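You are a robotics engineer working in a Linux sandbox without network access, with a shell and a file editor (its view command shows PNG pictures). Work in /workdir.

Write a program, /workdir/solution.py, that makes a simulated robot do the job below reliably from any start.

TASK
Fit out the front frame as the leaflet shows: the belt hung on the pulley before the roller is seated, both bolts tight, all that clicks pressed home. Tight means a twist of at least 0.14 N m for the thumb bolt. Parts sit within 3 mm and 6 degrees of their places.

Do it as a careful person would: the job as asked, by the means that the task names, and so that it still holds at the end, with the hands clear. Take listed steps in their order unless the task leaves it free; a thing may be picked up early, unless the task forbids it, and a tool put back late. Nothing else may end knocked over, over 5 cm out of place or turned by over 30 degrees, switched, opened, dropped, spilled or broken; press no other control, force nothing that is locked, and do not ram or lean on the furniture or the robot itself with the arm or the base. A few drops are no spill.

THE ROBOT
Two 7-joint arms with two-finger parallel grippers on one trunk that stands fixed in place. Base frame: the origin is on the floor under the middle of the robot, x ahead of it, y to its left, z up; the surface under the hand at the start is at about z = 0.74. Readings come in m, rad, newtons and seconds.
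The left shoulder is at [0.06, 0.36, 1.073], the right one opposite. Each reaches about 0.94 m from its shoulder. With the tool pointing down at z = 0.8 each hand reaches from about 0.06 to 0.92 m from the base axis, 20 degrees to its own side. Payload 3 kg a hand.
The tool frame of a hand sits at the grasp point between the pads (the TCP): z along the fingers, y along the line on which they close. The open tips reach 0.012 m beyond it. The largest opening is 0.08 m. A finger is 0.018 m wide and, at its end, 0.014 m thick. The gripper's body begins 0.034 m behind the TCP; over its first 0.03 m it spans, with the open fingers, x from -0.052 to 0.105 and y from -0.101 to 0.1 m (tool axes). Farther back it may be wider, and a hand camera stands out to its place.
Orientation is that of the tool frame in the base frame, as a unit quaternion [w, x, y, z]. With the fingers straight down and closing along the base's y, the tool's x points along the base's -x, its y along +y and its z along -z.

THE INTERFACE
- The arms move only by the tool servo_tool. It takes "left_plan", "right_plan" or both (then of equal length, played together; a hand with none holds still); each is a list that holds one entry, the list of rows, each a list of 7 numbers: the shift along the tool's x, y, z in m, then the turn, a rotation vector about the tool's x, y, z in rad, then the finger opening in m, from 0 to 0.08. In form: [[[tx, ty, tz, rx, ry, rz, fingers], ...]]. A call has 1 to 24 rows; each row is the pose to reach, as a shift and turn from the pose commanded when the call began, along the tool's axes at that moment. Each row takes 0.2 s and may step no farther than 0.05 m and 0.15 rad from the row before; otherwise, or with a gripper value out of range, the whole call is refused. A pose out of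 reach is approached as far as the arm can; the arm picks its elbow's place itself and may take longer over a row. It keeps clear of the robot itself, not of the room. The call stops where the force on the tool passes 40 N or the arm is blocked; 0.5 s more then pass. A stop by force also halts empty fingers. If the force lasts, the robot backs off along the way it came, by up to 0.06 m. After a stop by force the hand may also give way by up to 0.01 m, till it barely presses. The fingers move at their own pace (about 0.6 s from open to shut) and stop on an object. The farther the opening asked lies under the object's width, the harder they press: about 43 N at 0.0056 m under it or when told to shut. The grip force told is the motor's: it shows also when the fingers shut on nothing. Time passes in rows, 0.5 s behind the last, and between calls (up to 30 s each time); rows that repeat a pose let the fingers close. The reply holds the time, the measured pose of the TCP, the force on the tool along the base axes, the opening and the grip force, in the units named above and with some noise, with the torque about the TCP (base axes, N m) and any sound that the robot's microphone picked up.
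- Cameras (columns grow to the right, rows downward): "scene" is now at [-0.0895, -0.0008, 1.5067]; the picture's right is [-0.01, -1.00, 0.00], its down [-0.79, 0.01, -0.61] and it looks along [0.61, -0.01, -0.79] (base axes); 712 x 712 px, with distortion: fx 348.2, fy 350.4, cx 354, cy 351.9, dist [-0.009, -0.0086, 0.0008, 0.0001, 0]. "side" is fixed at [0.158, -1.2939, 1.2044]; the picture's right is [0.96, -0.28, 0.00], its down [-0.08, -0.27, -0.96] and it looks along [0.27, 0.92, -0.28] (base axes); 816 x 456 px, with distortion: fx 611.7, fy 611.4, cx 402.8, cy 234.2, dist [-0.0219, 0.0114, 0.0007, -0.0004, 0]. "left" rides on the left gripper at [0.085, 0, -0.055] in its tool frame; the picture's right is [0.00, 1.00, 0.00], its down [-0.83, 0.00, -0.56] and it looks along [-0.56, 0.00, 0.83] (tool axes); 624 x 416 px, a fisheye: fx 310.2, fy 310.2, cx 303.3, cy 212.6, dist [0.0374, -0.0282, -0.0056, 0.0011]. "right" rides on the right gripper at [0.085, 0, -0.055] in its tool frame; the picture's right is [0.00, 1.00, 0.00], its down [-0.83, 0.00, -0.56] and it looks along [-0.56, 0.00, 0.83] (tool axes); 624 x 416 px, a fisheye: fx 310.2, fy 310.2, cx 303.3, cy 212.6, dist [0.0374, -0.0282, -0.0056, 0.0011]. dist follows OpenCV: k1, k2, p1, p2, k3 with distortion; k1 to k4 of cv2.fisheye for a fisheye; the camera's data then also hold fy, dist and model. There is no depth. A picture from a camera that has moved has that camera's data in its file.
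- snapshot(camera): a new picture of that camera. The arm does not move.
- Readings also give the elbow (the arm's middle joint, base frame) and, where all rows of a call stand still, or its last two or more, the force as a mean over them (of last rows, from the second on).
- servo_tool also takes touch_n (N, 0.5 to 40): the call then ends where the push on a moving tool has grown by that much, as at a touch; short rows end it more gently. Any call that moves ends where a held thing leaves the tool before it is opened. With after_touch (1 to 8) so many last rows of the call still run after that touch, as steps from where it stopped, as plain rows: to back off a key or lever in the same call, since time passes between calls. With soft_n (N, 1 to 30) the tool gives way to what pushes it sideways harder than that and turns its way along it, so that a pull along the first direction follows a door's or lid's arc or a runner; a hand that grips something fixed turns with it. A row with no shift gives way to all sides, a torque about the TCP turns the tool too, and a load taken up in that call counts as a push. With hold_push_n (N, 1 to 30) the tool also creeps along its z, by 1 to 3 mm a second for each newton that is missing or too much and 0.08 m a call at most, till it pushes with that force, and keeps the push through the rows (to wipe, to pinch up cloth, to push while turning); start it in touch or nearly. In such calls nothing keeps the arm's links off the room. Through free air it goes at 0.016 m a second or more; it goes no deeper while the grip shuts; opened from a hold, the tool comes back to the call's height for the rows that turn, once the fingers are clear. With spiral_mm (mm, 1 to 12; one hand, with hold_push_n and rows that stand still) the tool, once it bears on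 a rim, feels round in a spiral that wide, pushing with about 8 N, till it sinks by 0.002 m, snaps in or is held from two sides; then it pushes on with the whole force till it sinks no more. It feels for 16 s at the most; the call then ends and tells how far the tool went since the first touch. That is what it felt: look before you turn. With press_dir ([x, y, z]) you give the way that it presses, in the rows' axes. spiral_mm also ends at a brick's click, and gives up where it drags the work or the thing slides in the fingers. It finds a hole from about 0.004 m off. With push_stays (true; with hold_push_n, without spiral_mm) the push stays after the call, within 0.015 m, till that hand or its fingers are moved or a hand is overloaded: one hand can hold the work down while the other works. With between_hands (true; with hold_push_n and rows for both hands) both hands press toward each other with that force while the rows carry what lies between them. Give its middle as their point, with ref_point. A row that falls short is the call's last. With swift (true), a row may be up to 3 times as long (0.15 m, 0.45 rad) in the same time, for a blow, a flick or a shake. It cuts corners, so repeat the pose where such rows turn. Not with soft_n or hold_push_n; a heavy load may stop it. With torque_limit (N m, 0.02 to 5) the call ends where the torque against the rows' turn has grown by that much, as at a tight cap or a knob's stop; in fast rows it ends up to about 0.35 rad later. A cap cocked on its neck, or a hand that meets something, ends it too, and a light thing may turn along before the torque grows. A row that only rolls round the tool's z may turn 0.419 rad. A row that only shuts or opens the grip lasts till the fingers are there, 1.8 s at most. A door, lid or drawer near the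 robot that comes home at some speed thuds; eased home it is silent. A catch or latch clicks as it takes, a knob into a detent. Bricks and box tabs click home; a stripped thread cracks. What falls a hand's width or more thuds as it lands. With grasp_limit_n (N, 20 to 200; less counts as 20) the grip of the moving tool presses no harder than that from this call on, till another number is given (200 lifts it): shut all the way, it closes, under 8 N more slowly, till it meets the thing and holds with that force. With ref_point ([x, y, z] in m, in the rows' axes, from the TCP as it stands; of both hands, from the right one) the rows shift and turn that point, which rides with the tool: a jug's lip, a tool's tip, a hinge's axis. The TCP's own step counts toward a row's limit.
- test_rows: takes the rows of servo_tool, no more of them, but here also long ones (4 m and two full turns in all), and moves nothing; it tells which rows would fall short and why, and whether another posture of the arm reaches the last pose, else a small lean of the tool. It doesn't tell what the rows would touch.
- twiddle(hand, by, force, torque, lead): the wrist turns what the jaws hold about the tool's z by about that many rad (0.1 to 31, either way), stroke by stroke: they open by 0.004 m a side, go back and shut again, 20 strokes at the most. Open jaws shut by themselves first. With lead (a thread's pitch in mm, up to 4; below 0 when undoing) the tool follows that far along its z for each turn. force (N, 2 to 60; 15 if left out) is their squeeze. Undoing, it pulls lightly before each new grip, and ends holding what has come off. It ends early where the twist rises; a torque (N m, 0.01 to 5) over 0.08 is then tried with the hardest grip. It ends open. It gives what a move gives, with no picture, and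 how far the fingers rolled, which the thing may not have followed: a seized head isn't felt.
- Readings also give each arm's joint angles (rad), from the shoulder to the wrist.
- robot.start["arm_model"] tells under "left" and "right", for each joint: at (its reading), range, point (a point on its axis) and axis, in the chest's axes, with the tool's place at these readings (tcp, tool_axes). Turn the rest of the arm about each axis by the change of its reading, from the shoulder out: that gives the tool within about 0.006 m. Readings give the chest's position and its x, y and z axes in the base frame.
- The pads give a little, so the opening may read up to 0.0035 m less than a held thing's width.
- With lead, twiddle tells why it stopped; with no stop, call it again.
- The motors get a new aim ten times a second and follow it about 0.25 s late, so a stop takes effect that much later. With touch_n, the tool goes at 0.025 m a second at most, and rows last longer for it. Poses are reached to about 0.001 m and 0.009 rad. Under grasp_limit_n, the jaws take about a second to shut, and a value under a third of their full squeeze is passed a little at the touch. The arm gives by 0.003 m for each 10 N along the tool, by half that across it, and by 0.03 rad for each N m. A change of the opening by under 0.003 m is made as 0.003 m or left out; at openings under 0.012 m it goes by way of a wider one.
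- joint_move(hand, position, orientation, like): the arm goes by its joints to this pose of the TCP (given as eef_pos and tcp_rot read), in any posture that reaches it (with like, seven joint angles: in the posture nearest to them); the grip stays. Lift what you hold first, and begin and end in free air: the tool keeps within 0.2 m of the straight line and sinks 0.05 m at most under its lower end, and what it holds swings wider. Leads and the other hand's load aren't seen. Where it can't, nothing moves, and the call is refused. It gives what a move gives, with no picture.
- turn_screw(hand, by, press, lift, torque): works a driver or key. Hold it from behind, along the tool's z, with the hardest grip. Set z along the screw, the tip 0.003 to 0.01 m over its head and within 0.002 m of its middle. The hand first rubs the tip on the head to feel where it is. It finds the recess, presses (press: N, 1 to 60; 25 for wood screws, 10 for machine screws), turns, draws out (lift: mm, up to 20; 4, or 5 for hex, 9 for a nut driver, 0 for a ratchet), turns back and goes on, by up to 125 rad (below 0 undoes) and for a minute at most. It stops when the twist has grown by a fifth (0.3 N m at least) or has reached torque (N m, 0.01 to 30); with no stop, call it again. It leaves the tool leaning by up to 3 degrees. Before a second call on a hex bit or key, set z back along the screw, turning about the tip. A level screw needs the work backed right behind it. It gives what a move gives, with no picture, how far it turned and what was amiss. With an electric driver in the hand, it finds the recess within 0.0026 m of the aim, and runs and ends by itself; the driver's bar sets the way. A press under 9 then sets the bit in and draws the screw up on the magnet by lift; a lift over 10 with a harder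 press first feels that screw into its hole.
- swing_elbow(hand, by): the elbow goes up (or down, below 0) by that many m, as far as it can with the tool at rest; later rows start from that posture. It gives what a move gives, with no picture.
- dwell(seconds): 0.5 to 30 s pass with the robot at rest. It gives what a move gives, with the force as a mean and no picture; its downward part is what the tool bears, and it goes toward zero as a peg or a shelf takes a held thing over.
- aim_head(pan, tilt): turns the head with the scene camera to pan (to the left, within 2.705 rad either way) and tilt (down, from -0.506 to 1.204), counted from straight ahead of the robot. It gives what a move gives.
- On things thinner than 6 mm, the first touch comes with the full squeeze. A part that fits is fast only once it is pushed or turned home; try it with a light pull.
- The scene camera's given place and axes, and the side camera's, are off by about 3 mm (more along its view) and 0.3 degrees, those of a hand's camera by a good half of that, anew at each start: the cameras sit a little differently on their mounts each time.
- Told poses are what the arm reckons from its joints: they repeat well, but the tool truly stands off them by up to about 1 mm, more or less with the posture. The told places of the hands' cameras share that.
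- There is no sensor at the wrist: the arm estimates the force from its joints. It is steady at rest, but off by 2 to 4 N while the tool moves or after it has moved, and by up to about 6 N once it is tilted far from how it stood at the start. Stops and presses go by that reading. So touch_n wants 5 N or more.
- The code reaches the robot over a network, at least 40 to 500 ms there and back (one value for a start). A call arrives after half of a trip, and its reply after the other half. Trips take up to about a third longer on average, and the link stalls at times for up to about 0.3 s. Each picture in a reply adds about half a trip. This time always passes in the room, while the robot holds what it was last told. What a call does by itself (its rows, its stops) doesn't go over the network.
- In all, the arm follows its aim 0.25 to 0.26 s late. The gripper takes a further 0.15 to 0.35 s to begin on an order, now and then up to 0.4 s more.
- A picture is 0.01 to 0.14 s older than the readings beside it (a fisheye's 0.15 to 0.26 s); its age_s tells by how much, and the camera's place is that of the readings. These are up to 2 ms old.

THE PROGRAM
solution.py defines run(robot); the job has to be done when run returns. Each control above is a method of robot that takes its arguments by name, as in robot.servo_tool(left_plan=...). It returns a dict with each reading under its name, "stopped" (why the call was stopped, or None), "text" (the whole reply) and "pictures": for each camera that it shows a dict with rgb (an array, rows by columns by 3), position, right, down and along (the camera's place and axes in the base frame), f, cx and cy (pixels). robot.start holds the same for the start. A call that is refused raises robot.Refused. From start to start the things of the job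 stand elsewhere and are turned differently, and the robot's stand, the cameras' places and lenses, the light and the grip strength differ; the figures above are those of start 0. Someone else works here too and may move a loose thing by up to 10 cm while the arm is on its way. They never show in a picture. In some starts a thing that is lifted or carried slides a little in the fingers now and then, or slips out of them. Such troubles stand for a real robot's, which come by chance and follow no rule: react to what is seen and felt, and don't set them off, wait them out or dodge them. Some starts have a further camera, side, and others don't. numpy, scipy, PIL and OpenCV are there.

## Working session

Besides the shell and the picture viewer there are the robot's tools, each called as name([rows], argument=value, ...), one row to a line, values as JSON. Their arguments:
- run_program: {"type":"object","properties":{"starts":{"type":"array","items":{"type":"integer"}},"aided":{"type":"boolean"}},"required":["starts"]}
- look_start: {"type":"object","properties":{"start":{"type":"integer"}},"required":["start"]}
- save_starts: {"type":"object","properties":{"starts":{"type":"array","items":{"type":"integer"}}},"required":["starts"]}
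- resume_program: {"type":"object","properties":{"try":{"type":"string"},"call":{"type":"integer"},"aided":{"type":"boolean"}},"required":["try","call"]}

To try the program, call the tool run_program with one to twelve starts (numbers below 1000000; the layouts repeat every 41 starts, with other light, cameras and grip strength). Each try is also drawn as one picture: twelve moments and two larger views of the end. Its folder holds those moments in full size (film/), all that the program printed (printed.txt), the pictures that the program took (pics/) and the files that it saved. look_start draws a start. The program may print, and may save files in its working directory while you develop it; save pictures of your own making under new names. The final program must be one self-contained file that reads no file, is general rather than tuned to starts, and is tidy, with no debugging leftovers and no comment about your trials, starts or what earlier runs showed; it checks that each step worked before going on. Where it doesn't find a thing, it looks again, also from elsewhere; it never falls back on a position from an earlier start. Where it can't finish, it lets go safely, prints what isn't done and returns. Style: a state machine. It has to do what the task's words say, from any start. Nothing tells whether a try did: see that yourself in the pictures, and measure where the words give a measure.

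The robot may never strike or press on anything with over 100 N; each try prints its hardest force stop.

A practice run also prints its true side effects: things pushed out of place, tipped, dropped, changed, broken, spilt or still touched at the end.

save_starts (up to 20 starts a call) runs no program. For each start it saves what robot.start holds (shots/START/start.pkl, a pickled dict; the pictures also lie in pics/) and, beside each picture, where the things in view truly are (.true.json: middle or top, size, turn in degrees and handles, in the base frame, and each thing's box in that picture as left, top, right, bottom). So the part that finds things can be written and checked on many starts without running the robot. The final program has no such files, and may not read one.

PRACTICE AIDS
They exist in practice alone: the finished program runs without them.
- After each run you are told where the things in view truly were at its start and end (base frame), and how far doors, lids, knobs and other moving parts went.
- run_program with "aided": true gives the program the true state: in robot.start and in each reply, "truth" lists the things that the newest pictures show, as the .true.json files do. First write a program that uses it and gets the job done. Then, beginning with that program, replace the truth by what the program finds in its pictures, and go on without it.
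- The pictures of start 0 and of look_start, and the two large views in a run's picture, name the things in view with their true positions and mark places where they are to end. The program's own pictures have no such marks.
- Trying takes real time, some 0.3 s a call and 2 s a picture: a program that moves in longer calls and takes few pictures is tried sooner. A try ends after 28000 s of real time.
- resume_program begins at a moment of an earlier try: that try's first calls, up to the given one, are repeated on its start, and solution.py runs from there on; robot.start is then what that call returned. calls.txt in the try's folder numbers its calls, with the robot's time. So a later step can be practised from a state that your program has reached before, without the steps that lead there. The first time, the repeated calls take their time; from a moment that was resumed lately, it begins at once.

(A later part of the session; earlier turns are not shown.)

```bash
cd /workdir/dev; cat src/30_vision.py src/35_find.py
```

```text
# ------------------------------------------------------------------ pictures

class View:
    """A picture with its lens, and the pose of its camera."""

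    def __init__(self, picture):
        self.rgb = np.asarray(picture["rgb"], np.float32)
        self.fisheye = picture.get("model") == "fisheye"
        self.focal = np.array([picture["f"], picture.get("fy", picture["f"])])
        self.middle = np.array([picture["cx"], picture["cy"]])
        self.dist = np.array(picture.get("dist", np.zeros(5)), float)
        axes = np.array([picture["right"], picture["down"], picture["along"]]).T
        self.pose = self.told = pose(picture["position"], Rotation.from_matrix(axes).as_rotvec())
        self.usable = np.pad(np.ones(np.subtract(self.rgb.shape[:2], 10), np.float32), 5)
        if self.fisheye:
            u, v = np.moveaxis((np.dstack(np.indices(self.usable.shape)[::-1]) - self.middle) / self.focal, 2, 0)
            self.usable[(np.hypot(u, v) > 1) | (v > 0.56 - 0.2 * u * u)] = 0     # the lens's rim and the hand's body
        self.shades = self.rgb / np.median(self.rgb, (0, 1))
        self.painted, self.frame_score = {}, 0

    @property
    def eye(self):
        return self.pose[:3, 3]

    def pixel_size(self, point):
        return np.linalg.norm(point - self.eye, axis=-1) / self.focal[0]

    def project(self, points):
        x, y, z = np.moveaxis(apply(inverse(self.pose), points), -1, 0)
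        k = self.dist
        if self.fisheye:
            r = np.sqrt(x * x + y * y) + 1e-12
            angle = np.minimum(np.arctan2(r, z), 1.4)
            a = angle * angle
            scale = angle / r * (1 + a * (k[0] + a * (k[1] + a * (k[2] + a * k[3]))))
            u, v = x * scale, y * scale
        else:
            z = np.maximum(z, 0.5 * np.sqrt(x * x + y * y) + 1e-12)
            x, y = x / z, y / z
            a = x * x + y * y
            scale = 1 + a * (k[0] + a * (k[1] + a * k[4]))
            u = x * scale + 2 * k[2] * x * y + k[3] * (a + 2 * x * x)
            v = y * scale + 2 * k[3] * x * y + k[2] * (a + 2 * y * y)
        return np.stack([u, v], -1) * self.focal + self.middle

    def across(self, points, tangents):
        """Where edge points fall in the picture, and the direction across the edge there."""
        pixels = self.project(points)
        return pixels, unit(self.project(points + 1e-4 * tangents) - pixels)[..., ::-1] * (1, -1)

    @staticmethod
    def sample(image, pixels):
        flat = pixels.reshape(-1, 2).astype(np.float32)
        rows = np.pad(flat, ((0, 256 - len(flat) % 256), (0, 0))).reshape(-1, 256, 2)
        values = cv2.remap(image, rows, None, cv2.INTER_LINEAR).reshape((-1,) + image.shape[2:])
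        return values[:len(flat)].reshape(pixels.shape[:-1] + image.shape[2:])

    def shows(self, points, bodies):
        seen = self.sample(self.usable, self.project(points)) > 0.5
        seen[seen] = ~hidden(self.eye, points[seen], bodies)
        return seen

    def blind(self, solids, place):
        """Leave out what these solids cover."""
        for solid in solids:
            hull = cv2.convexHull(self.project(apply(place, solid.skin(10 * MM))).astype(np.int32))
            cv2.fillConvexPoly(self.usable, hull, 0)
            cv2.polylines(self.usable, [hull], True, 0, 9)

    def balance(self, table_points):
        """Express colours in shares of the table's, whose brightness changes slowly across the picture."""
        smooth = cv2.GaussianBlur(self.rgb, (0, 0), 0.8)
        pixels = self.project(table_points).astype(int)
        colours = smooth[pixels[:, 1], pixels[:, 0]] if len(pixels) > 20 else smooth[self.usable > 0]
        shades = smooth / np.median(colours, 0)
        found = shades[pixels[:, 1], pixels[:, 0]]
        plain = (np.ptp(found, axis=1) < 0.12) & (np.abs(found.mean(1) - 1) < 0.4)
        sums = np.zeros((smooth.shape[0] // 4 + 1, smooth.shape[1] // 4 + 1, 2), np.float32)
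        np.add.at(sums, tuple(pixels[plain].T[::-1] // 4), np.c_[found[plain].mean(1), np.ones(plain.sum())])
        sums = cv2.GaussianBlur(sums, (0, 0), 7) + 1e-3
        self.shades = shades / cv2.resize(sums[..., 0] / sums[..., 1], smooth.shape[1::-1])[..., None]

    def paint(self, paint):
        """How much each pixel looks like this paint, from 0 to 1."""
        if paint is RIBBED and paint not in self.painted:
            grey = np.log(self.shades.mean(2) + 0.1)
            ripple = np.minimum(np.abs(grey - cv2.GaussianBlur(grey, (0, 0), 2.5)) / 0.06, 1)
            self.painted[paint] = cv2.morphologyEx(cv2.GaussianBlur(ripple, (0, 0), 2), cv2.MORPH_OPEN, np.ones((19, 19)))
        elif paint not in self.painted:
            colour = np.array(paint.colour, np.float32)
            light = np.clip(self.shades @ colour / (colour @ colour), paint.darkest, paint.brightest)
            miss = ((self.shades - light[..., None] * colour) ** 2) @ np.ones(3, np.float32)
            self.painted[paint] = np.exp(-0.5 * miss / (0.07 + 0.25 * colour.std() * light) ** 2)
        return self.painted[paint]

    @cached_property
    def grain(self):
        """At each pixel the doubled direction across the edge there, the longer the clearer the edge is."""
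        smooth = cv2.GaussianBlur(np.sqrt(self.rgb + 20), (0, 0), 1.0)
        du, dv = cv2.Sobel(smooth, -1, 1, 0), cv2.Sobel(smooth, -1, 0, 1)
        uu, vv, uv = [a @ np.ones(3, np.float32) for a in (du * du, dv * dv, du * dv)]
        noise = 12 * np.percentile((uu + vv)[self.usable > 0], 25) + 0.3
        return (np.dstack([uu - vv, 2 * uv]) / (uu + vv + noise)[..., None]).astype(np.float32)

    def edge_offsets(self, pixels, normals, reach):
        """How far across each expected edge the picture shows one, and how clearly."""
        steps = ticks(reach + 1.5, 0.5)
        spots = (pixels[:, None, None] + steps[:, None, None] * normals[:, None, None]
                 + ticks(2, 1)[:, None] * (normals[:, ::-1] * (1, -1))[:, None, None])
        profile = self.sample(self.rgb, spots).mean(2)
        slope = np.linalg.norm(profile[:, 4:] - profile[:, :-4], axis=2)
        before, here, after, steps = slope[:, :-2], slope[:, 1:-1], slope[:, 2:], steps[3:-3]
        peaks = np.sqrt(np.maximum(here - 4, 0)) * (here >= before) * (here > after)
        best = np.arange(len(pixels)), (peaks * np.exp(-0.5 * (steps / (0.6 * reach)) ** 2)).argmax(1)
        bend = np.minimum(before[best] - 2 * here[best] + after[best], -1e-6)
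        offsets = steps[best[1]] + np.clip(0.25 * (before[best] - after[best]) / bend, -0.5, 0.5)
        return offsets, (peaks[best] > 2) * np.minimum(here[best] / 25, 1)


class Sight:
    """What a view should show of a body: its lines, its painted inside and a rim around it, in its own axes."""

    def __init__(self, view, body, others, paint=None):
        self.view, self.paint, shape = view, paint, body.shape
        pixel = view.pixel_size(body.centre)
        eye = apply(body.back, view.eye)
        spacing = 2 ** round(np.log2(max(2.5 * pixel, shape.radius / 60) / MM)) * MM
        points, tangents = shape.outline(eye, spacing)
        plain = np.abs((unit(points - eye) * tangents).sum(1)) < 0.93
        seen = plain & view.shows(apply(body.pose, points), others)
        self.points, self.tangents = points[seen], tangents[seen]
        self.share = seen.sum() / max(plain.sum(), 1)
        self.weight = self.share ** 2 / pixel * MM if seen.sum() > 5 else 0
        self.inside = self.around = np.zeros((0, 3))
        if paint and self.weight:
            self.spread(body, others, eye, pixel)

    def spread(self, body, others, eye, pixel):
        painted = body.shape.painted
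        steps = np.linspace(-1, 1, 44) * (painted.radius + 4 * pixel + 2 * MM)
        plane = apply(pose(painted.centre, swing(Z, unit(eye - painted.centre))), grid(steps, steps, 0))
        rays = unit(plane - eye)
        depth = painted.hit(eye, rays, -0.5 * MM)
        inside = (eye + rays * np.minimum(depth, 9)[:, None])[depth < 9]
        if self.paint.on_top:
            inside = inside[apply(body.pose, inside)[:, 2] > body.top - 2.5 * MM]
        for mark in (s for s in body.shape.solids if s.flat):
            inside = inside[mark.distance(inside) > 1.5 * MM]
        near, far = (np.isfinite(body.shape.hit(eye, rays, k * (pixel + 0.5 * MM))) for k in (1, 2.5))
        kept = [p[self.view.shows(apply(body.pose, p), others)] for p in (inside, plane[far & ~near])]
        self.inside, self.around = (p[::len(p) // 70 + 1] for p in kept)

    def scores(self, poses):
        """How well the picture agrees with the body at each of some poses that are turned much alike:
        up to 1 for its lines and up to 1 more for its paint."""
        view, every = self.view, len(self.points) // 400 + 1
        points, middle = self.points[::every], poses[len(poses) // 2]
        u, v = view.across(apply(middle, points), self.tangents[::every] @ middle[:3, :3].T)[1].T
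        grain = view.sample(view.grain, view.project(apply_each(poses, points)))
        total = (grain[..., 0] @ (u * u - v * v) + grain[..., 1] @ (2 * u * v)) / len(points)
        for spots, worth in (self.inside, 1), (self.around, -0.5):
            if len(spots):
                total += worth * view.sample(view.paint(self.paint), view.project(apply_each(poses, spots))).mean(1)
        return total if len(self.inside) else 2 * total


def sights_of(body, views, others, paint=None):
    """The best few sights of a body."""
    def promise(view):
        return view.shows(points, []).mean() / view.pixel_size(body.centre)

    sights, points = [], apply(body.pose, body.shape.skin[::len(body.shape.skin) // 60 + 1])
    for view in sorted(views, key=promise, reverse=True):
        if sum(s.share for s in sights) < 2.5 and promise(view):
            sights.append(Sight(view, body, others, paint))
    return [s for s in sights if s.weight]


def agreement(sights, poses):
    if not sights:
        return np.zeros(len(poses))
    return np.average([s.scores(poses) for s in sights], 0, [s.weight for s in sights])


def best_shift(sights, place, shifts):
    """The shift of a body that the pictures agree with most: that pose and its score."""
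    poses = np.tile(place, (len(shifts), 1, 1))
    poses[:, :3, 3] += shifts
    scores = agreement(sights, poses)
    return poses[scores.argmax()], scores.max()


def spread_of(shift_mm, turn_deg):
    """The covariance of a pose from the standard deviations of its shifts and turns."""
    return np.diag(np.r_[np.broadcast_to(shift_mm, 3) * MM, np.broadcast_to(turn_deg, 3) * DEG] ** 2)


def fit(sights, place, expected, spread, axes, reaches=(4, 3, 2.5, 2, 2)):
    """Pull the lines of a body, beginning at a place, onto the edges in the pictures. How far it may be from
    its expected pose is given as a covariance in some axes. Returns its pose and the covariance that is left."""
    stiffness, own = np.linalg.inv(spread), inverse(axes) @ expected
    first = inverse(axes) @ place @ inverse(own)
    step = np.r_[first[:3, 3], rotvec(first)]
    for reach in reaches:
        normal, pull = stiffness.copy(), -stiffness @ step
        for sight in sights:
            view, points = sight.view, apply(place, sight.points)
            pixels, normals = view.across(points, sight.tangents @ place[:3, :3].T)
            offsets, weights = view.edge_offsets(pixels, normals, reach)
            weights = weights / (1 + (4 * offsets / reach) ** 2) / (1 + len(points) / 200)
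            slopes = np.stack([((view.project(points + 1e-5 * axis) - pixels) * normals).sum(1) / 1e-5
                               for axis in axes[:3, :3].T], 1)
            slopes = np.c_[slopes, np.cross(apply(inverse(axes), points), slopes)]
            normal += slopes.T @ (slopes * weights[:, None])
            pull += slopes.T @ (weights * offsets)
        step += np.linalg.solve(normal, pull)
        place = axes @ pose(step[:3], step[3:]) @ own
    return place, np.linalg.inv(normal)


class Camera:
    """Learns from the frame's edges in each picture where the bench stands and how the camera sits."""

    PLAY = spread_of(0.4, 0.08)     # what is left unexplained from one posture to the next

    def __init__(self, bench, bench_spread, mount_spread):
        self.bench, self.mount = bench, np.eye(4)
        self.spread = np.block([[bench_spread, np.zeros((6, 6))], [np.zeros((6, 6)), mount_spread]])

    def register(self, view, others):
        """Give the view its pose in the bench axes. Returns the pose of the robot's base in them."""
        view.pose = inverse(self.bench) @ view.told @ self.mount
        lever = adjoint(view.pose)
        effect = np.hstack([np.eye(6), -lever])
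        before = effect @ self.spread @ effect.T + lever @ self.PLAY @ lever.T
        sights = sights_of(Body(FRAME, ORIGIN), [view], others)
        doubt = np.sqrt(before[0, 0] + before[1, 1])
        steps, results = ticks(2.5 * doubt, 0.25 * MM + doubt / 7), []
        for height in ticks(1.2 * np.sqrt(before[2, 2]), 2.5 * MM):
            place = pose(height * Z)
            for _ in range(2):
                place, _ = best_shift(sights, place, grid(steps, steps, 0))
                place, after = fit(sights, place, ORIGIN, before, ORIGIN, (6, 4, 3, 2.5, 2, 2))
            results.append((agreement(sights, [place])[0], place, after))
        view.frame_score, place, after = max(results, key=lambda result: result[0])
        gain = self.spread @ effect.T @ np.linalg.inv(before)
        change = gain @ np.r_[place[:3, 3], rotvec(place)]
        self.spread -= gain @ (before - after) @ gain.T
        self.bench, self.mount = self.bench @ pose(change[:3], change[3:6]), self.mount @ pose(change[6:9], change[9:])
        view.pose = inverse(place) @ view.pose
        view.dbg = (doubt, place, view.frame_score, sum(len(s.points) for s in sights))  #DBG
        return view.pose @ inverse(view.told @ self.mount)


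# ------------------------------------------------------------------ finding things

SIGHT_RANGE = 0.4       # from how far a hand's camera still tells the parts apart
CELL = 6 * MM


def floor_height(points):
    """The height of what a loose part would lie on: the frame's tray or the table."""
    return (np.abs(points - TRAY.centre)[..., :2] < TRAY.half[:2]).all(-1) * (TRAY.centre + TRAY.half)[2]


def floor_grid(cell):
    """Points on the floor of the work area, in rows along x and columns along y."""
    xs, ys = np.arange(-0.27 + cell / 2, 0.36, cell), np.arange(-0.468 + cell / 2, 0.468, cell)
    points = grid(xs, ys, 0).reshape(len(xs), len(ys), 3)
    return points + floor_height(points)[..., None] * Z


FLOOR = floor_grid(CELL)


def find_frame(view):
    """The pose of the bench axes in the base axes, roughly: a dark U with a light table in and around it."""
    dark = np.concatenate([grid(ticks(30, 15) + 35, ticks(180, 30), 35), grid(100, ticks(210, 30), 70),
                           grid(ticks(100, 20), (-210, 210), 65)]) * MM
    light = np.concatenate([grid((-70, -40, -10), ticks(170, 34), 0), grid(ticks(120, 30) + 40, (-275, 275), 0),
                            grid(150, ticks(200, 40), 60)]) * MM
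    navy = cv2.GaussianBlur(view.paint(NAVY), (0, 0), 2)
    poses = [pose((x, y, TABLE_HEIGHT), yaw * Z)
             for x, y, yaw in grid(0.62 + ticks(0.27, 0.015), ticks(0.3, 0.015), ticks(20, 5) * DEG)]
    contrast = [view.sample(navy, view.project(apply_each(poses, points))).mean(1) for points in (dark, light)]
    return nudge(FRAME, poses[np.argmax(contrast[0] - contrast[1])], [view], [], 36 * MM, 7 * DEG)


def find_leaflet(view):
    """The pose of the leaflet, roughly: a sheet that leans back, with print inside a blank margin."""
    ink = np.minimum(cv2.morphologyEx(view.rgb.mean(2), cv2.MORPH_BLACKHAT, np.ones((7, 7))) / 30, 1)
    ink = cv2.GaussianBlur(ink, (0, 0), 2.5)
    inside = grid(0, ticks(190, 38), 170 + ticks(100, 25)) * MM
    outside = np.concatenate([grid(0, (-235, 235), 170 + ticks(100, 20)), grid(0, ticks(200, 25), 325)]) * MM
    poses = [pose((x, y, 0), yaw * Z) @ LEAFLET_LEAN
             for x, y, yaw in grid(0.2 + ticks(0.1, 0.0125), ticks(0.25, 0.0125), ticks(25, 5) * DEG)]
    contrast = [view.sample(ink, view.project(apply_each(poses, points))).mean(1) for points in (inside, outside)]
    return poses[np.argmax(contrast[0] - contrast[1])]


def nudge(shape, place, views, others, reach, turn):
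    """The pose near this one, by a level shift and a turn about the vertical, that suits the views best."""
    sights, steps = sights_of(Body(shape, place), views, others), ticks(reach, 3 * MM)
    return max((best_shift(sights, turned(place, yaw * Z, place[:3, 3]), grid(steps, steps, 0))
                for yaw in ticks(turn, 1 * DEG)), key=itemgetter(1))[0]


def likely_places(kind, lying, views, others):
    """Points of the floor where the views show a patch of a kind's paint in about its size, the likeliest first."""
    painted = Body(kind.shape.painted, lying)
    floor, lift, sums = floor_grid(CELL / 2), painted.top * (1 if kind.paint.on_top else 0.5) * Z, 0
    for view in views:
        seen = view.shows(FLOOR + lift, others) / (view.pixel_size(FLOOR) / MM) ** 2
        seen = cv2.resize(seen, floor.shape[1::-1])
        sums += np.dstack([seen * view.sample(view.paint(kind.paint), view.project(floor + lift)), seen])
    steps = ticks(painted.shape.radius + 15 * MM, CELL / 2)
    cells = grid(steps, steps, 0)
    ring = np.round(np.linalg.norm(cells, axis=1) / (1.5 * MM)).astype(int)

    def mean_over(area):
        kernel = (np.bincount(ring, area) / np.maximum(np.bincount(ring), 1))[ring] / area.sum()
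        total = cv2.filter2D(sums, -1, kernel.reshape(len(steps), -1), borderType=cv2.BORDER_CONSTANT)
        return total[..., 0] / (total[..., 1] + 0.05)

    inner, near, far = (np.isfinite(painted.hit(9 * Z, unit(cells - 9 * Z), grow * MM)) for grow in (0.5, 5, 14))
    response = mean_over(inner) - mean_over(far & ~near)
    peaks = (response == cv2.dilate(response, np.ones((7, 7)))) & (response > 0.12)
    places = floor[peaks][np.argsort(-response[peaks])]
    likely_places.dbg = np.sort(response[peaks])[::-1]  #DBG
    return [p for p in places[:12] if gaps((p + painted.centre)[None], others, 5 * MM)[0] > 3 * MM]


@dataclass
class Match:
    """A pose for a part, how well the views agree with it, and how much of the part the best one shows."""
    pose: np.ndarray
    score: float
    share: float


def judged(sights, place):
    return Match(place, agreement(sights, [place])[0], max((s.share for s in sights), default=0))


def settle(kind, guess, views, others, reach, yaws=(0,)):
    """Match a resting part near a guess: shifted by up to reach, and turned by about one of the yaws."""
    def sights_at(T):
        return sights_of(Body(kind.shape, T), views, others, kind.paint)

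    def spun(T, angles):
        return [turned(T, yaw * Z, apply(T, kind.shape.centre)) for yaw in ((0,) if kind.spins(T) else angles)]

    steps = ticks(reach, 1.5 * MM)
    place, _ = max((best_shift(sights_at(T), T, grid(steps, steps, 0)) for T in spun(guess, yaws)), key=itemgetter(1))
    sights, steps = sights_at(place), ticks(min(reach, kind.shape.radius / 8), 1 * MM)
    fine = ticks(min(9 * DEG, 10 * MM / kind.shape.radius), 1.7 * MM / kind.shape.radius)
    place, _ = max((best_shift(sights, T, grid(steps, steps, 0)) for T in spun(place, fine)), key=itemgetter(1))
    sights, spread = sights_at(place), spread_of((2, 2, 0.2), (0.1, 0.1, 0.01 if kind.spins(place) else 4))
    return judged(sights, fit(sights, place, place, spread, pose(apply(place, kind.shape.centre)))[0])


def candidates(kind, views, others):
    """Matches of a kind of part wherever it may be, the likelier places first."""
    for stand in kind.stands:
        if gaps(apply(stand, kind.shape.painted.centre[None]), others, 5 * MM)[0] > 0:
            yield settle(kind, stand, views, others, 3 * MM)
    if kind.paint and not kind.stands:
        for place in likely_places(kind, ORIGIN, views, others)[:5]:
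            match = settle(kind, pose(place), views, others, 5 * MM + kind.shape.radius / 6, np.arange(0, 180, 15) * DEG)
            if TABLE.distance(match.pose[None, :3, 3] * (1, 1, 0) - 20 * MM * Z)[0] < -6 * MM:
                yield match


def locate_held(kind, expected, tool, view, others):
    """Match a part between the fingers, where it may have slid or tipped since it was taken."""
    pads, results = tool @ pose(3 * MM * Z), []
    shifts = grid(ticks(6 * MM, 1.2 * MM), 0, ticks(12 * MM, 1.2 * MM)) @ tool[:3, :3].T
    for tip in ticks(24, 8) * DEG:
        place = turned(expected, tip * tool[:3, 1], pads[:3, 3])
        sights = sights_of(Body(kind.shape, place), [view], others, kind.paint)
        if tip == 0:
            unmoved = judged(sights, fit(sights, place, place, spread_of((1, 0.7, 0.4), (0.3, 0.7, 0.7)), pads, (6, 4, 3, 2))[0])
        place, _ = best_shift(sights, place, shifts)
        sights = sights_of(Body(kind.shape, place), [view], others, kind.paint)
        results.append(judged(sights, fit(sights, place, expected, spread_of((3, 0.7, 6), (0.5, 12, 0.7)), pads)[0]))
    moved = max(results, key=lambda match: match.score * min(match.share / (unmoved.share + 0.01) + 0.3, 1))
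    note("held", unmoved.score, unmoved.share, p6(inverse(pads) @ unmoved.pose @ inverse(expected) @ pads), moved.score, moved.share, p6(inverse(pads) @ moved.pose @ inverse(expected) @ pads))  #DBG
    return moved if moved.score > unmoved.score + 0.1 else unmoved
```

```bash
cd /workdir/dev; cat src/40_hand.py src/45_bench.py src/50_plan.py
```

```text
# ------------------------------------------------------------------ arms

DOWN = pose(turn=np.pi * Y)
FULL_OPENING = 80 * MM
FAST, CARRY, SLOW, CREEP = 45 * MM, 30 * MM, 10 * MM, 2 * MM    # the longest row of a move


class Hindered(Exception):
    """Something did not go as it was meant to."""


def tool_pose(place, yaw=0.0, lean=0.0):
    """The tool pointing down, then leaning so that the fingers point ahead, then turned by yaw."""
    return pose(place, yaw * Z) @ pose(turn=-lean * Y) @ DOWN


class Hand:
    """One arm with its gripper and its camera. Poses are in the bench axes unless they are called told."""

    def __init__(self, robot, side, readings, bench):
        self.robot, self.side, self.readings = robot, side, readings
        self.name = "left" if side == LEFT else "right"
        self.told_shoulder = np.add(readings["chest position"], readings["arm_model"][self.name]["point"][0])
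        self.told_aim, self.arrivals, self.opening = self.told, 1, FULL_OPENING
        self.base = inverse(bench)
        self.camera = Camera(bench, spread_of((7, 7, 1), (0.08, 0.08, 0.8)), spread_of((1.5, 1.5, 3), 0.2))
        self.field = View(readings["pictures"][self.name])
        self.field.blind(gripper(80)[0].solids, self.told)
        self.lens = inverse(self.told) @ self.field.told

    @property
    def told(self):
        w, x, y, z = self.readings[self.name + "_tcp_rot"]
        return pose(self.readings[self.name + "_eef_pos"], Rotation.from_quat([x, y, z, w]).as_rotvec())

    @property
    def pose(self):
        return self.base @ self.told

    @property
    def aim(self):
        """The pose last commanded, from which the next rows count."""
        return self.base @ self.told_aim

    @property
    def shoulder(self):
        return apply(self.base, self.told_shoulder)

    @property
    def width(self):
        return self.readings[self.name + "_width"]

    @property
    def rest(self):
        """Where the hand waits, high up on its own side."""
        return tool_pose(self.shoulder + (0.52, 0.13 * self.side, 0.02))

    def posture(self, T):
        """A pose as the arm sees it: bearing, distance and height from the shoulder, then the tool's swing
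        off plumb and its yaw, both counted from that bearing."""
        x, y, z = T[:3, 3] - self.shoulder
        bearing = np.arctan2(y, x)
        facing = pose(turn=-bearing * Z) @ T
        tilt = swing(-Z, facing[:3, 2])
        level = pose(turn=-tilt) @ facing @ DOWN
        middle = -45 * DEG * self.side
        yaw = (np.arctan2(level[1, 0], level[0, 0]) - middle + np.pi) % (2 * np.pi) - np.pi + middle
        return np.r_[bearing, np.hypot(x, y), z, tilt, yaw]

    def between(self, A, B, shares):
        """Poses on the way from A to B, curving round the shoulder and turning as the wrist allows."""
        start, end = self.posture(A), self.posture(B)
        return [pose(self.shoulder, p[0] * Z) @ pose((p[1], 0, p[2]), p[3:6]) @ pose(turn=p[6] * Z) @ DOWN
                for p in start + np.outer(shares, end - start)]

    def strain(self, T):
        """How near a pose takes the arm to the ends of its stretch and of its wrist's turn: 1 at an end."""
        flange = apply(T, -0.207 * Z) - self.shoulder
        wrist = flange - 0.088 * unit(flange - (flange @ T[:3, 2]) * T[:3, 2])
        bearing, *_, yaw = self.posture(T)
        turn = yaw + bearing - np.arctan2(flange[1], flange[0]) + 45 * DEG * self.side
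        return max(abs(np.linalg.norm(wrist) - 0.465) / 0.24, abs(turn) / (150 * DEG))

    def plan(self, poses):
        steps = inverse(self.aim) @ np.array(poses)
        return {self.name + "_plan": [[np.r_[s[:3, 3], rotvec(s), self.opening].tolist() for s in steps]]}

    def reaches(self, targets):
        """Whether the arm can pass through all these poses in turn."""
        poses = []
        for A, B in zip([self.aim, *targets], targets):
            count = 1 + int(np.linalg.norm(self.posture(A) - self.posture(B)) / 1.3)
            poses += self.between(A, B, np.arange(1, count + 1) / count)
        try:
            return "short" not in self.robot.test_rows(**self.plan(poses))["text"]
        except self.robot.Refused:
            return False

    def call(self, control, **arguments):
        reply = getattr(self.robot, control)(**arguments)
        self.readings.update(reply)
        return reply

    def glide(self, A, B, pace):
        """Row poses from A to B that set off and arrive gently."""
        marks = self.between(A, B, np.linspace(0, 1, 9))
        rows = 8 * max(max(distance_between(a, b) / pace, angle_between(a, b) / 0.135) for a, b in zip(marks, marks[1:]))
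        steps = np.convolve(np.ones(1 + int(rows)), np.ones(3 if pace > SLOW and rows > 1 else 2))
        return self.between(A, B, np.cumsum(steps) / steps.sum())

    def forget_aim(self):
        """After the arm has moved by itself, only its reading tells what is commanded."""
        self.told_aim, self.arrivals = self.told, 0

    def follow(self, poses, **options):
        """Play row poses until they end or the robot stops them. Returns why it stopped, if it did."""
        for first in range(0, len(poses), 22):
            rows = poses[first:first + 22]
            reply = self.call("servo_tool", **self.plan(rows + 2 * rows[-1:]), **options)
            start, self.told_aim = self.told_aim, inverse(self.base) @ rows[-1]
            if "on the row's line" in reply["text"]:
                way, gone = (T[:3, 3] - start[:3, 3] for T in (self.told_aim, self.told))
                self.told_aim = blend(start, self.told_aim, gone @ way / max(way @ way, 1e-9))
            elif "measured one" in reply["text"]:
                self.forget_aim()
            if reply["stopped"]:
                return reply["stopped"]
        return None

    def move(self, *targets, pace=FAST):
        """Go through free air. Each arrival also refines what is known of the commanded pose."""
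        stopped = self.follow([T for A, B in zip((self.aim, *targets), targets) for T in self.glide(A, B, pace)])
        if stopped or distance_between(self.aim, self.pose) > 8 * MM or angle_between(self.aim, self.pose) > 3 * DEG:
            raise Hindered(stopped or "the arm fell short")
        self.arrivals += 1
        self.told_aim = blend(self.told_aim, self.told, max(1 / self.arrivals, 0.2))

    def feel(self, target, newtons, pace=CREEP):
        """Go toward the target until the push has grown by so much. Returns whether it has."""
        stopped = self.follow(self.glide(self.aim, target, pace), touch_n=newtons)
        if stopped and "as was asked" not in stopped:
            raise Hindered(stopped)
        return bool(stopped)

    def set_fingers(self, opening, **options):
        self.opening = np.clip(opening, 0, FULL_OPENING)
        self.follow([self.aim] * 3, **options)

    def look(self, others):
        """A picture whose place is taken from the frame's edges in it."""
        view = View(self.call("snapshot", camera=self.name)["pictures"][self.name])
        view.blind(gripper(round(self.width / MM))[0].solids, view.told @ inverse(self.lens @ self.camera.mount))
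        self.base = self.camera.register(view, others)
        return view


# ------------------------------------------------------------------ what is known of the bench

@dataclass(eq=False)
class Piece:
    """One part. It has no pose while it is in a hand or not found."""
    kind: Kind
    pose: np.ndarray = None
    fitted: bool = False


class Bench:
    """The things on the table, and ways for a hand among them."""

    def __init__(self):
        self.fixtures = [Body(shape, ORIGIN) for shape in (FRAME, STANDS, NEXT_JOB, TABLE)]
        self.pieces = [Piece(kind) for kind, _ in STEPS]

    def bodies(self, but=None):
        return self.fixtures + [Body(p.kind.shape, p.pose) for p in self.pieces if p.pose is not None and p is not but]

    def look(self, hand, held=()):
        bodies = [*self.bodies(), *held]
        view = hand.look(bodies[1:])
        table = FLOOR[::2, ::2].reshape(-1, 3) * (1, 1, 0) + 2 * MM * Z
        view.balance(table[view.shows(table, bodies)])
        return view


def room(poses, opening, bodies, load=()):
    """The least gap that the hand and what it holds keep from the bodies at these poses. That of the hand's
    body counts a third."""
    fingers, rest = gripper(round(opening / MM))
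    near = gaps(apply_each(poses, np.vstack([fingers.skin, *load])), bodies, 12 * MM)
    return min(near.min(), gaps(apply_each(poses, rest.skin), bodies, 36 * MM).min() / 3)


def route(hand, start, end, bodies, load=()):
    """Poses that lead from start straight up, across as low as is safe, and straight down to end; or None."""
    count = 2 + int(distance_between(start, end) / (20 * MM) + angle_between(start, end) / (12 * DEG))
    for level in min(start[2, 3], end[2, 3]) + np.arange(0, 0.36, 0.02):
        A, B = (shifted(T, max(level - T[2, 3], 0) * Z) for T in (start, end))
        if all(room([T], hand.opening, bodies, load) > 10 * MM for T in hand.between(A, B, np.linspace(0, 1, count))):
            return [A, B, end]
    return None


def lookouts(hands, spots, worth, bodies):
    """Hands and tool poses to look from, with the worth of the spots that each would show, the best first."""
    options = []
    for eye in grid(np.arange(-0.33, 0.3, 0.1), ticks(0.45, 0.1125), 0.25):
        open_to = np.linalg.norm(spots - eye, axis=1) < SIGHT_RANGE
        open_to[open_to] = ~hidden(eye, spots[open_to], bodies)
        for hand, yaw, lean in itertools.product(hands, np.arange(0, 360, 45) * DEG, (0, -25 * DEG)):
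            tool = tool_pose(eye, yaw, lean) @ pose(-hand.lens[:3, 3])
            if open_to.any() and eye[1] * hand.side > -0.15 and hand.strain(tool) < 0.92:
                hand.field.pose = tool @ hand.lens
                gain = worth[open_to] @ hand.field.shows(spots[open_to], [])
                effort = np.linalg.norm(hand.posture(tool) - hand.posture(hand.aim))
                options.append((gain / (1 + 0.1 * effort), hand, tool))
    return sorted(options, key=lambda option: -option[0])


# ------------------------------------------------------------------ choosing grasps

HOVER = 70 * MM
LEANS = np.array([0, -10, 10, -20, 20, -30, 28, -40, 35, -48, 42]) * DEG
SLIDES = np.array([0, -2, 2, -4, 4, -6, 6]) * 12.5 * MM


@dataclass
class Access:
    """How a hand gets to a pose from above: the poses on the way back up, and how far the fingers are open."""
    cost: float = np.inf
    way: list = None
    opening: float = 0


@dataclass
class Transfer:
    """How a hand takes a piece and where it leaves it. The hold is the tool's pose in the piece's axes."""
    cost: float = np.inf
    hand: Hand = None
    piece: Piece = None
    hold: np.ndarray = None
    width: float = 0
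    pick: Access = None
    goal: np.ndarray = None


@cache
def holds(kind):
    """The ways to hold a kind of part, as cost, hold and width, the handiest first."""
    found = []
    for (rank, grip), lean, back in itertools.product(enumerate(kind.grips), LEANS, (0, 5 * MM)):
        if (lean or not back) and not (lean and kind in (ROLLER, BOLT)):
            height = (grip.band[0] + 9 * (np.cos(lean) + abs(np.sin(lean)))) * MM
            hold = tool_pose((-np.sign(lean) * back, 0, height), 0, lean) @ pose(-3 * MM * Z)
            found += [(2 * rank + abs(lean) / (14 * DEG) + 400 * back,
                       pose(turn=((grip.turn or 0) + more) * DEG * Z) @ hold, grip.width * MM)
                      for more in ((0, 180) if kind.ways_round == 1 else (0,))]
    return sorted(found, key=itemgetter(0))


def effort(hand, tool):
    """The cost of a pose for the arm alone."""
    strain = max(hand.strain(tool), hand.strain(shifted(tool, 0.12 * Z)))
    turn = abs(hand.posture(tool)[-1] - hand.posture(hand.aim)[-1])
    return np.inf if strain > 1 else 10 * max(strain - 0.8, 0) + 0.3 * turn


def way_up(hand, tool, opening, bodies, target):
    """The access to one pose. To take a target from under something, the hand slides out level first."""
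    best = Access()
    if room([tool], opening, bodies) < 1.2 * MM:
        return best
    ahead, others = unit(tool[:3, 0] * (1, 1, 0)), [body for body in bodies if body is not target]
    for slide in SLIDES if target else [0]:
        cost = 2 + abs(slide) / (25 * MM) if slide else 0
        if cost >= best.cost:
            break
        level = [2 * MM * Z + ahead * s for s in np.linspace(0, slide, 1 + round(abs(slide) / (12.5 * MM))) if slide]
        shifts = level + [ahead * slide + height * MM * Z for height in (6, 14, 24, 36, 50, 70, 95, 130)]
        gap = room([shifted(tool, shift) for shift in shifts], opening, bodies)
        above = shifted(tool, ahead * slide + HOVER * Z)
        if target:
            points = apply(target.pose, target.shape.skin[::3])
            points = points[points[:, 2] > target.top - 8 * MM]
            gap = min(gap, gaps(points + np.array(shifts)[:, None], others, 5 * MM).min() + 2 * MM)
            cost += 4 * hidden(apply(above, hand.lens[:3, 3]), points, others).mean() ** 2
        cost += max(6 - gap / MM, 0)
        if gap > 1.5 * MM and cost < best.cost:
            best = Access(cost, [tool, *[shifted(tool, shift) for shift in level[::2]], above], opening)
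    return best


def best_access(hand, tools, openings, bodies, target=None, limit=np.inf):
    """The cheapest access to any of some poses, with the first of the openings that there is room for."""
    best = Access()
    options = [(effort(hand, tool) + 2 * rank, tool, opening) for tool in tools for rank, opening in enumerate(openings)]
    for cost, tool, opening in sorted(options, key=itemgetter(0)):
        if cost >= min(best.cost, limit):
            break
        access = way_up(hand, tool, opening, bodies, target)
        access.cost += cost
        best = min(best, access, key=attrgetter("cost"))
    return best


def put_access(hand, kind, hold, width, goal, bodies, limit=np.inf):
    return best_access(hand, [goal @ turn @ hold for turn in kind.turns], [width + 6 * MM], bodies, limit=limit)


def plan_transfer(hands, piece, goal, bodies):
    """The cheapest way to bring a piece to a goal in one go."""
    best, kind = Transfer(), piece.kind
    for (cost, hold, width), hand in itertools.product(holds(kind), hands):
        pick = best_access(hand, [piece.pose @ turn @ hold for turn in kind.turns], [width + 12 * MM, width + 6 * MM],
                           bodies, Body(kind.shape, piece.pose), best.cost - cost)
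        if cost + pick.cost < best.cost:
            cost += pick.cost + put_access(hand, kind, hold, width, goal, bodies, best.cost - cost - pick.cost).cost
            best = min(best, Transfer(cost, hand, piece, hold, width, pick, goal), key=attrgetter("cost"))
    return best


def loose_grasps(kind, body):
    """Grasps that need not meet a part's faces squarely, as cost, tool pose with the part midway between the
    fingers, width, and how far to the side the hand comes down, so that closing draws the part over."""
    skin, found = apply(body.pose, body.shape.skin), []
    floor = skin[:, 2].min()
    for yaw, lean, roll, back, high in grid(np.arange(0, 360, 15) * DEG, np.array([0, 20, -25, -48]) * DEG,
                                            ticks(14, 14) * DEG, np.array([0, 7, 14]) * MM, (0, 1)):
        tool = tool_pose(body.centre, yaw, lean) @ pose(turn=roll * X) @ pose(-3 * MM * Z)
        tips = apply(tool, grid((-9, 9), (-35, 35), 12) * MM)[:, 2].min()
        level = max(floor + 3 * MM, body.top - (9 + 20 * abs(roll)) * MM) if high else floor + 3 * MM
        tool = shifted(tool, (level - tips) * Z + back * (np.sign(lean) or 1) * unit(tool[:3, 0] * (1, 1, 0)))
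        x, y, z = apply(inverse(tool), skin).T
        caught = y[(np.abs(x) < 7.5 * MM) & (np.abs(z - 3 * MM) < 7.5 * MM)]
        if len(caught) and np.ptp(caught) > 0.7 * np.ptp(y):
            width, tool = np.ptp(caught), tool @ pose((caught.max() + caught.min()) / 2 * Y)
            askew = 0 if kind.spins(body.pose) else np.arccos(np.abs(tool[:3, 1] @ body.pose[:3, :3]).max())
            cost = abs(lean) / (30 * DEG) + abs(roll) / (7 * DEG) + askew / (8 * DEG) + 200 * back
            spare = (FULL_OPENING - width) / 2 - 4 * MM
            found += [(cost + 60 * abs(side), tool, width, side) for side in (0, spare, -spare) if spare > 0]
    return sorted(found, key=itemgetter(0))


def free_spots(body, bodies):
    """Places on the table with room for a part and for a hand around it, the better and nearer ones first."""
    spots = FLOOR[::4, ::4].reshape(-1, 3)
    spots = spots[(spots[:, 2] == 0) & (TABLE.distance(spots - 0.1 * Z) < -body.shape.radius - 15 * MM)]
    things = [b for b in bodies if b.shape is not TABLE]
    spots = spots[gaps(spots + 10 * MM * Z, things, 0.2) > body.shape.radius + 25 * MM]
    merit = gaps(spots + 70 * MM * Z, [b for b in things if b.top > 45 * MM], 0.12)
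    return spots[np.argsort(0.12 * np.linalg.norm(spots - body.centre, axis=1) - merit)]


def plan_aside(hands, piece, bodies):
    """A way to bring a piece that is hard to get at to where it stands free."""
    body = Body(piece.kind.shape, piece.pose)
    spots = free_spots(body, bodies)[:60:4]
    for cost, tool, width, side in loose_grasps(piece.kind, body):
        opening = min(width + 2 * abs(side) + 14 * MM, FULL_OPENING)
        hand = min(hands, key=lambda hand: effort(hand, tool))
        if effort(hand, tool) == np.inf or room([tool @ pose(side * Y)], opening, [*bodies, body]) < 2 * MM:
            continue
        pick, hold = way_up(hand, tool @ pose(side * Y), opening, [*bodies, body], body), body.back @ tool
        for spot in spots if pick.way else ():
            if put_access(hand, piece.kind, hold, width, pose(spot), bodies).way:
                return Transfer(cost + pick.cost, hand, piece, hold, width, pick, pose(spot))
    return Transfer()


def press_access(hand, point, bodies):
    """The cheapest access that sets the tips of the shut fingers on a point."""
    for lean in LEANS:
        tools = [tool_pose(point, yaw, lean) @ at_mm(-9 * np.sign(lean), 0, -12) for yaw in np.arange(0, 360, 15) * DEG]
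        access = best_access(hand, tools, [0], bodies)
        if access.way:
            return access
    raise Hindered("no room to press it home")
```

```bash
cd /workdir/dev; cat lib.py build.py exp4.py t8.py t10.py t11.py; ls ../runs
```

```text
import glob,json,time,pickle,geo,sys
from geo import save,tile
for _f in sorted(glob.glob('/workdir/dev/src/*.py')): exec(compile(open(_f).read(),_f,'exec'))
np.set_printoptions(precision=2,suppress=True,linewidth=170)
def loadview(f):
    v=View(geo.load(f)); v.name=f; return v
def p6(T): return np.round(np.r_[T[:3,3]/MM,rotvec(T)/DEG],2)
def overlay(v,bodies,k=1,crop=None,gain=1.0,size=None,mask=True,others=()):
    im=v.rgb*gain
    if mask: im=im*(0.6+0.4*v.usable[...,None])+(1-v.usable[...,None])*np.array([40,0,40])
    im=cv2.resize((255*np.clip(im/255,0,1)**0.8).astype(np.uint8),None,fx=k,fy=k,interpolation=cv2.INTER_CUBIC)
    for b in bodies:
        sp=2**round(np.log2(v.pixel_size(b.centre if crop is None else np.array(crop))*6/k/MM))*MM
        P=apply(b.pose,b.shape.outline(apply(b.back,v.eye),sp)[0]); P=P[~hidden(v.eye,P,[o for o in bodies if o is not b],0.0001)]
        for u in v.project(P):
            cv2.circle(im,tuple(np.round(((u+.5)*k-.5)*16).astype(int).tolist()),9,(255,255,0),-1,cv2.LINE_AA,4)
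    if crop is not None:
        u=np.clip((v.project(np.array(crop))*k).astype(int),0,np.array(im.shape[1::-1])); w,h=size or (400,400)
        im=np.pad(im,((h,h),(w,w),(0,0)))[u[1]+h//2:u[1]+h//2+h,u[0]+w//2:u[0]+w//2+w]
    return im[::-1,::-1].copy() if v.fisheye else im.copy()
def shot_truth(s):
    T={}
    for f in glob.glob(f'/workdir/shots/{s%41}/pics/*.true.json'):
        j=json.load(open(f)); j=j if isinstance(j,list) else j['things']
        for t in j: T[(t['name'],round(t['centre'][1],3))]=t
    T=list(T.values()); r=[t for t in T if 'roller' in t['name']][0]['centre']
    return np.array([r[0]+.187,r[1],.74]),T
def survey_views(run):
    lf,out=pickle.load(open(f'/workdir/runs/{run}/survey.pkl','rb'))
    bench=Bench(); bench.fixtures+=[Body(ROLLER.shape,ROLLER.stands[0]),Body(LEAFLET_STAND,lf)]
    views=[]
    for f,(n,vp,hp) in zip(geo.pics(run,'[lr]*')[2:],out):
        v=loadview(f); v.pose=vp; v.blind(gripper(80)[0].solids,hp)
        table = FLOOR[::2, ::2].reshape(-1, 3) * (1, 1, 0) + 2 * MM * Z
        v.balance(table[v.shows(table, bench.bodies())]); views.append(v)
    sv=loadview(geo.pics(run,'scene')[-1]); Camera(find_frame(sv),spread_of((7,7,1),(.08,.08,.8)),spread_of((3,3,5),.3)).register(sv,bench.bodies()[1:])
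    oth=bench.bodies()[:-1]; t=time.time()
    a=nudge(LEAFLET,find_leaflet(sv),[sv],oth,42*MM,12*DEG); t1=time.time(); b=nudge(LEAFLET,a,views[:4]+[sv],oth,15*MM,3*DEG)
    print('leaflet',p6(a),p6(b),t1-t,time.time()-t1); bench.fixtures[-1]=Body(LEAFLET_STAND,b)
    return bench,views
def truth_err(s,kind,T):
    o,tr=shot_truth(s); c=[t for t in tr if kind.name.split()[-1] == t['name'].split()[-1]]
    if not c: return None
    t=min(c,key=lambda t:np.linalg.norm((np.array(t['centre'])-o-T[:3,3])[:2]))
    return np.round(np.r_[(T[:3,3]-np.array(t['centre'])+o)[:2]/MM, 0 if kind.ways_round==0 else (rotvec(T)[2]/DEG-t['yaw']-90+90)%180-90],1)
LENS=pose([.085,0,-.055])@pose(turn=-np.arcsin(.559)*Y)@pose(turn=np.pi/2*Z)
def old_survey(run):
    import os
    fn=f'/tmp/old_{run}.pkl'; bench=Bench(); bench.fixtures+=[Body(ROLLER.shape,ROLLER.stands[0])]
    known=pickle.load(open(fn,'rb')) if os.path.exists(fn) else {}
    views=[]
    for h in ('left','right'):
        cam=Camera(pose([.5,-.015,.74]),spread_of((3,3,1),(.08,.08,.3)),spread_of((1.5,1.5,3),.2))
        for f in geo.pics(run,h)[1:]:
            v=loadview(f); v.blind(gripper(80)[0].solids,v.told@inverse(LENS@cam.mount))
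            if f in known: v.pose=known[f]
            else: cam.register(v,bench.bodies()[1:]); known[f]=v.pose
            table = FLOOR[::2, ::2].reshape(-1, 3) * (1, 1, 0) + 2 * MM * Z
            v.balance(table[v.shows(table, bench.bodies())]); views.append(v)
    pickle.dump(known,open(fn,'wb'))
    return bench,views
def crops(body,views,others,n=6,size=300,lines=True,gain=1.2):
    vs=sorted([v for v in views if v.shows(apply(body.pose,body.shape.skin[::9]),others).mean()>.7],key=lambda v:v.pixel_size(body.centre))[:n]
    return [overlay(v,[body] if lines else [],min(8,size*v.pixel_size(body.centre)/body.shape.radius/2.5),body.centre,gain,(size,size)) for v in vs]
def topmap(bodies,c,half=.13,res=.001,extra=()):
    st=ticks(half,res)[::-1]; P=grid(st,st,0)+np.r_[c[:2],0]; eye=np.r_[c[:2],20.]
    d=np.min([b.hit(eye,unit(P-eye)) for b in bodies],0); h=(20-d*np.abs(unit(P-eye)[:,2])).reshape(len(st),-1)
    im=cv2.applyColorMap(np.clip(h/.1*255+30,0,255).astype(np.uint8),cv2.COLORMAP_VIRIDIS)[...,::-1].copy()
    for pts,col in extra:
        for p in pts: cv2.circle(im,(round((c[1]+half-p[1])/res),round((c[0]+half-p[0])/res)),0,col,-1)
    return im
"""build.py [final | extra files...]: concatenate src/*.py into solution.py"""
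import glob,sys
src=''.join(open(f).read() for f in sorted(glob.glob('/workdir/dev/src/*.py')))
args=sys.argv[1:]
if args==['final']: src=''.join(l for l in src.splitlines(True) if '#DBG' not in l)
else:
    for a in args: src+='\n\n'+open('/workdir/dev/'+a).read()
compile(src,'solution.py','exec')
open('/workdir/solution.py','w').write(src); print(len(src.splitlines()),'lines')
import time,pickle
def p6(T): return np.round(np.r_[T[:3,3]/MM,rotvec(T)/DEG],2).tolist()
def run(robot):
    t0=time.time(); print('wall',t0)
    rd=dict(robot.start); sv=View(rd['pictures']['scene']); place=find_frame(sv)
    hands=[Hand(robot,s,rd,place) for s in SIDES]; bench=Bench()
    bench.fixtures.append(Body(ROLLER.shape,ROLLER.stands[0]))
    for h in hands: h.move(shifted(h.aim,max(0,h.rest[2,3]-h.aim[2,3])*Z),h.rest)
    sv=View(robot.snapshot(camera='scene')['pictures']['scene'])
    place=find_frame(sv)
    Camera(place,spread_of((7,7,1),(.08,.08,.8)),spread_of((3,3,5),.3)).register(sv,bench.bodies()[1:])
    lf,sc=find_leaflet(sv,bench.bodies()); print('leaflet',p6(lf),sc,sv.frame_score)
    bench.fixtures.append(Body(LEAFLET,lf))
    spots=FLOOR[1::3,1::3].reshape(-1,3)+.012*Z; worth=np.where(spots[:,0]<.24,1,.2)*(spots[:,2]<.02)
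    out=[]
    for i in range(10):
        t=time.process_time()
        for gain,h,tool in lookouts(hands,spots,worth,bench.bodies()):
            way=route(h,h.aim,tool,bench.bodies())
            if way and room([tool],.08,bench.bodies())>.01 and h.reaches(way): break
            print('  skip',h.name,p6(tool),way is not None)
        t=time.process_time()-t
        for o in hands:
            if o is not h and distance_between(o.aim,o.rest)>.03: o.move(*route(o,o.aim,o.rest,bench.bodies()))
        h.move(*way); v=bench.look(h)
        seen=v.shows(spots,bench.bodies())&(np.linalg.norm(spots-v.eye,axis=1)<SIGHT_RANGE); worth[seen]*=.15
        print(i,h.name,round(gain),p6(tool),'plan',round(t,1),'score',round(v.frame_score,2),p6(v.dbg[1]),p6(h.camera.mount),'err',p6(inverse(h.aim)@h.pose),rd[h.name+'_elbow'],rd['clock'],round(time.time()-t0))
        out.append((h.name,v.pose,h.pose))
    pickle.dump((lf,out),open('survey.pkl','wb'))
from lib import *
for s in map(int,sys.argv[2:]):
    bench,views=survey_views(f'010_start{s}'); views=views[:int(sys.argv[1])]
    print('start',s)
    for kind in (WHEEL,BOLT):
        for st in kind.stands:
            T,sc,sh=settle(kind,st,views,bench.bodies(),3*MM); print(f'{kind.name:13s}',p6(inverse(st)@T),round(sc,2),round(sh,2)); bench.fixtures.append(Body(kind.shape,T))
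    for kind in (HOOD,MODULE,BELT,CAPACITOR,PAD,GROMMET,BUMPER,BREAKER,CUSHION,SENSOR,SWITCH):
        t=time.time(); ps=likely_places(kind,ORIGIN,views,bench.bodies()); t1=time.time()-t; line=''
        n=sum(k is kind for k,_ in STEPS)
        for i,p in enumerate(ps[:n+2]):
            T,sc,sh=settle(kind,pose(p),views,bench.bodies(),5*MM+kind.shape.radius/6,np.arange(0,180,15)*DEG)
            e=truth_err(s,kind,T)
            line+=f' | {sc:.2f} {sh:.1f} {p6(T)[[0,1,5]].round() if e is None or abs(e[:2]).max()>15 else e}'
            if i<n and sc>1: bench.fixtures.append(Body(kind.shape,T))
        print(f'{kind.name:13s}',likely_places.dbg[:n+2],line,round(t1,1),round(time.time()-t,1))
from lib import *
def note(*a): pass
KINDS={k.name.split()[-1]:k for k,_ in STEPS}
def truth_bench(s):
    st=pickle.load(open(f'/workdir/shots/{s}/start.pkl','rb')); o,tr=shot_truth(s)
    hands=[Hand(None,sd,dict(st),pose(o)) for sd in SIDES]; bench=Bench()
    for h in hands: h.told_aim=inverse(h.base)@h.rest
    sv=View(st['pictures']['scene']); sv.pose=inverse(pose(o))@sv.told
    bench.fixtures.append(Body(LEAFLET_STAND,nudge(LEAFLET,find_leaflet(sv),[sv],bench.bodies(),42*MM,12*DEG)))
    for t in tr:
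        k=KINDS.get(t['name'].split()[-1])
        if k is None: print('?',t['name']); continue
        p=[p for p in bench.pieces if p.kind is k and p.pose is None][0]
        p.pose=pose((np.array(t['centre'])-o)*(1,1,0),(t['yaw']+90)*DEG*Z)
        if k.stands: p.pose=min(k.stands,key=lambda T:distance_between(T,p.pose))
    return hands,bench
if __name__=='__main__':
  for s in range(int(sys.argv[1]),40,2):
    hands,bench=truth_bench(s); line=f'{s:2d}'; t=time.time()
    for kind,seat in STEPS:
        ps=[p for p in bench.pieces if p.kind is kind and p.pose is not None and not p.fitted]
        if kind is BELT: ps[0].pose=None; continue
        if not ps: continue
        p=min(ps,key=lambda p:distance_between(p.pose,seat))
        tf=plan_transfer(hands,p,shifted(seat,kind.let_go*MM*Z),bench.bodies(p))
        line+=f' {kind.name.split()[-1][:3]}:'+(f'{tf.hand.name[0]}{tf.cost:.0f}'+(f'/{tilt_of(tf.hold@DOWN)/DEG:.0f}' if tilt_of(tf.hold@DOWN)>.01 else '')+'s'*(len(tf.pick.way)>2) if tf.hand else 'XXXX')
        p.pose,p.fitted=seat,True
    print(line,f'{time.time()-t:.0f}s',flush=True)
from t10 import *
ims=[]
for s,kind,side in [(0,GROMMET,1),(8,GROMMET,1),(12,GROMMET,1),(18,GROMMET,1),(26,GROMMET,1),(5,GROMMET,1),(7,GROMMET,1),(11,GROMMET,1),(15,GROMMET,1),(27,GROMMET,1),(29,GROMMET,1),(33,GROMMET,1),(37,GROMMET,1),(0,HOOD,1),(2,HOOD,-1),(21,HOOD,1),(29,HOOD,1),(31,HOOD,-1),(14,BUMPER,1),(30,BUMPER,1),(11,BUMPER,1),(24,CUSHION,-1),(9,CUSHION,-1)]:
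    hands,bench=truth_bench(s)
    for k,seat in STEPS:
        if k is kind or (k is BUMPER and kind is CUSHION): break
        ps=[p for p in bench.pieces if p.kind is k and p.pose is not None and not p.fitted]
        if ps: p=ps[0]; p.pose,p.fitted=seat,True
    p=[p for p in bench.pieces if p.kind is kind and p.pose[1,3]*side>0][0]; b=bench.bodies(p); best=(np.inf,)
    t=time.time(); tf=plan_aside(hands,p,b); ex=[(apply(p.pose,kind.shape.skin),(255,0,0))]
    if tf.hand:
        f,r=gripper(round(tf.pick.opening/MM)); ex=[(apply(tf.pick.way[0],r.skin),(200,200,200)),(apply(tf.pick.way[0],f.skin),(0,255,255))]+ex
        print(s,kind.name,round(tf.cost,1),round(tf.pick.cost,1),tf.hand.name,round(tf.width/MM),round(tf.pick.opening/MM),tf.hold[:3,3]/MM,tf.hold[:3,1],round(tilt_of(tf.hold@DOWN)/DEG),len(tf.pick.way),tf.goal[:2,3]/MM,round(time.time()-t,1))
    else: print(s,kind.name,'none',round(time.time()-t,1))
    im=topmap(b,p.pose[:3,3],.13,.001,ex); cv2.putText(im,f'{s} {tf.cost:.0f}',(2,14),0,.45,(255,255,255),1); ims.append(im)
tile(ims,'/tmp/a.png',6)
003_start0
004_start1
005_start42
006_start1
007_start1
008_start1
009_start1
010_start18
010_start2
010_start3
010_start4
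```

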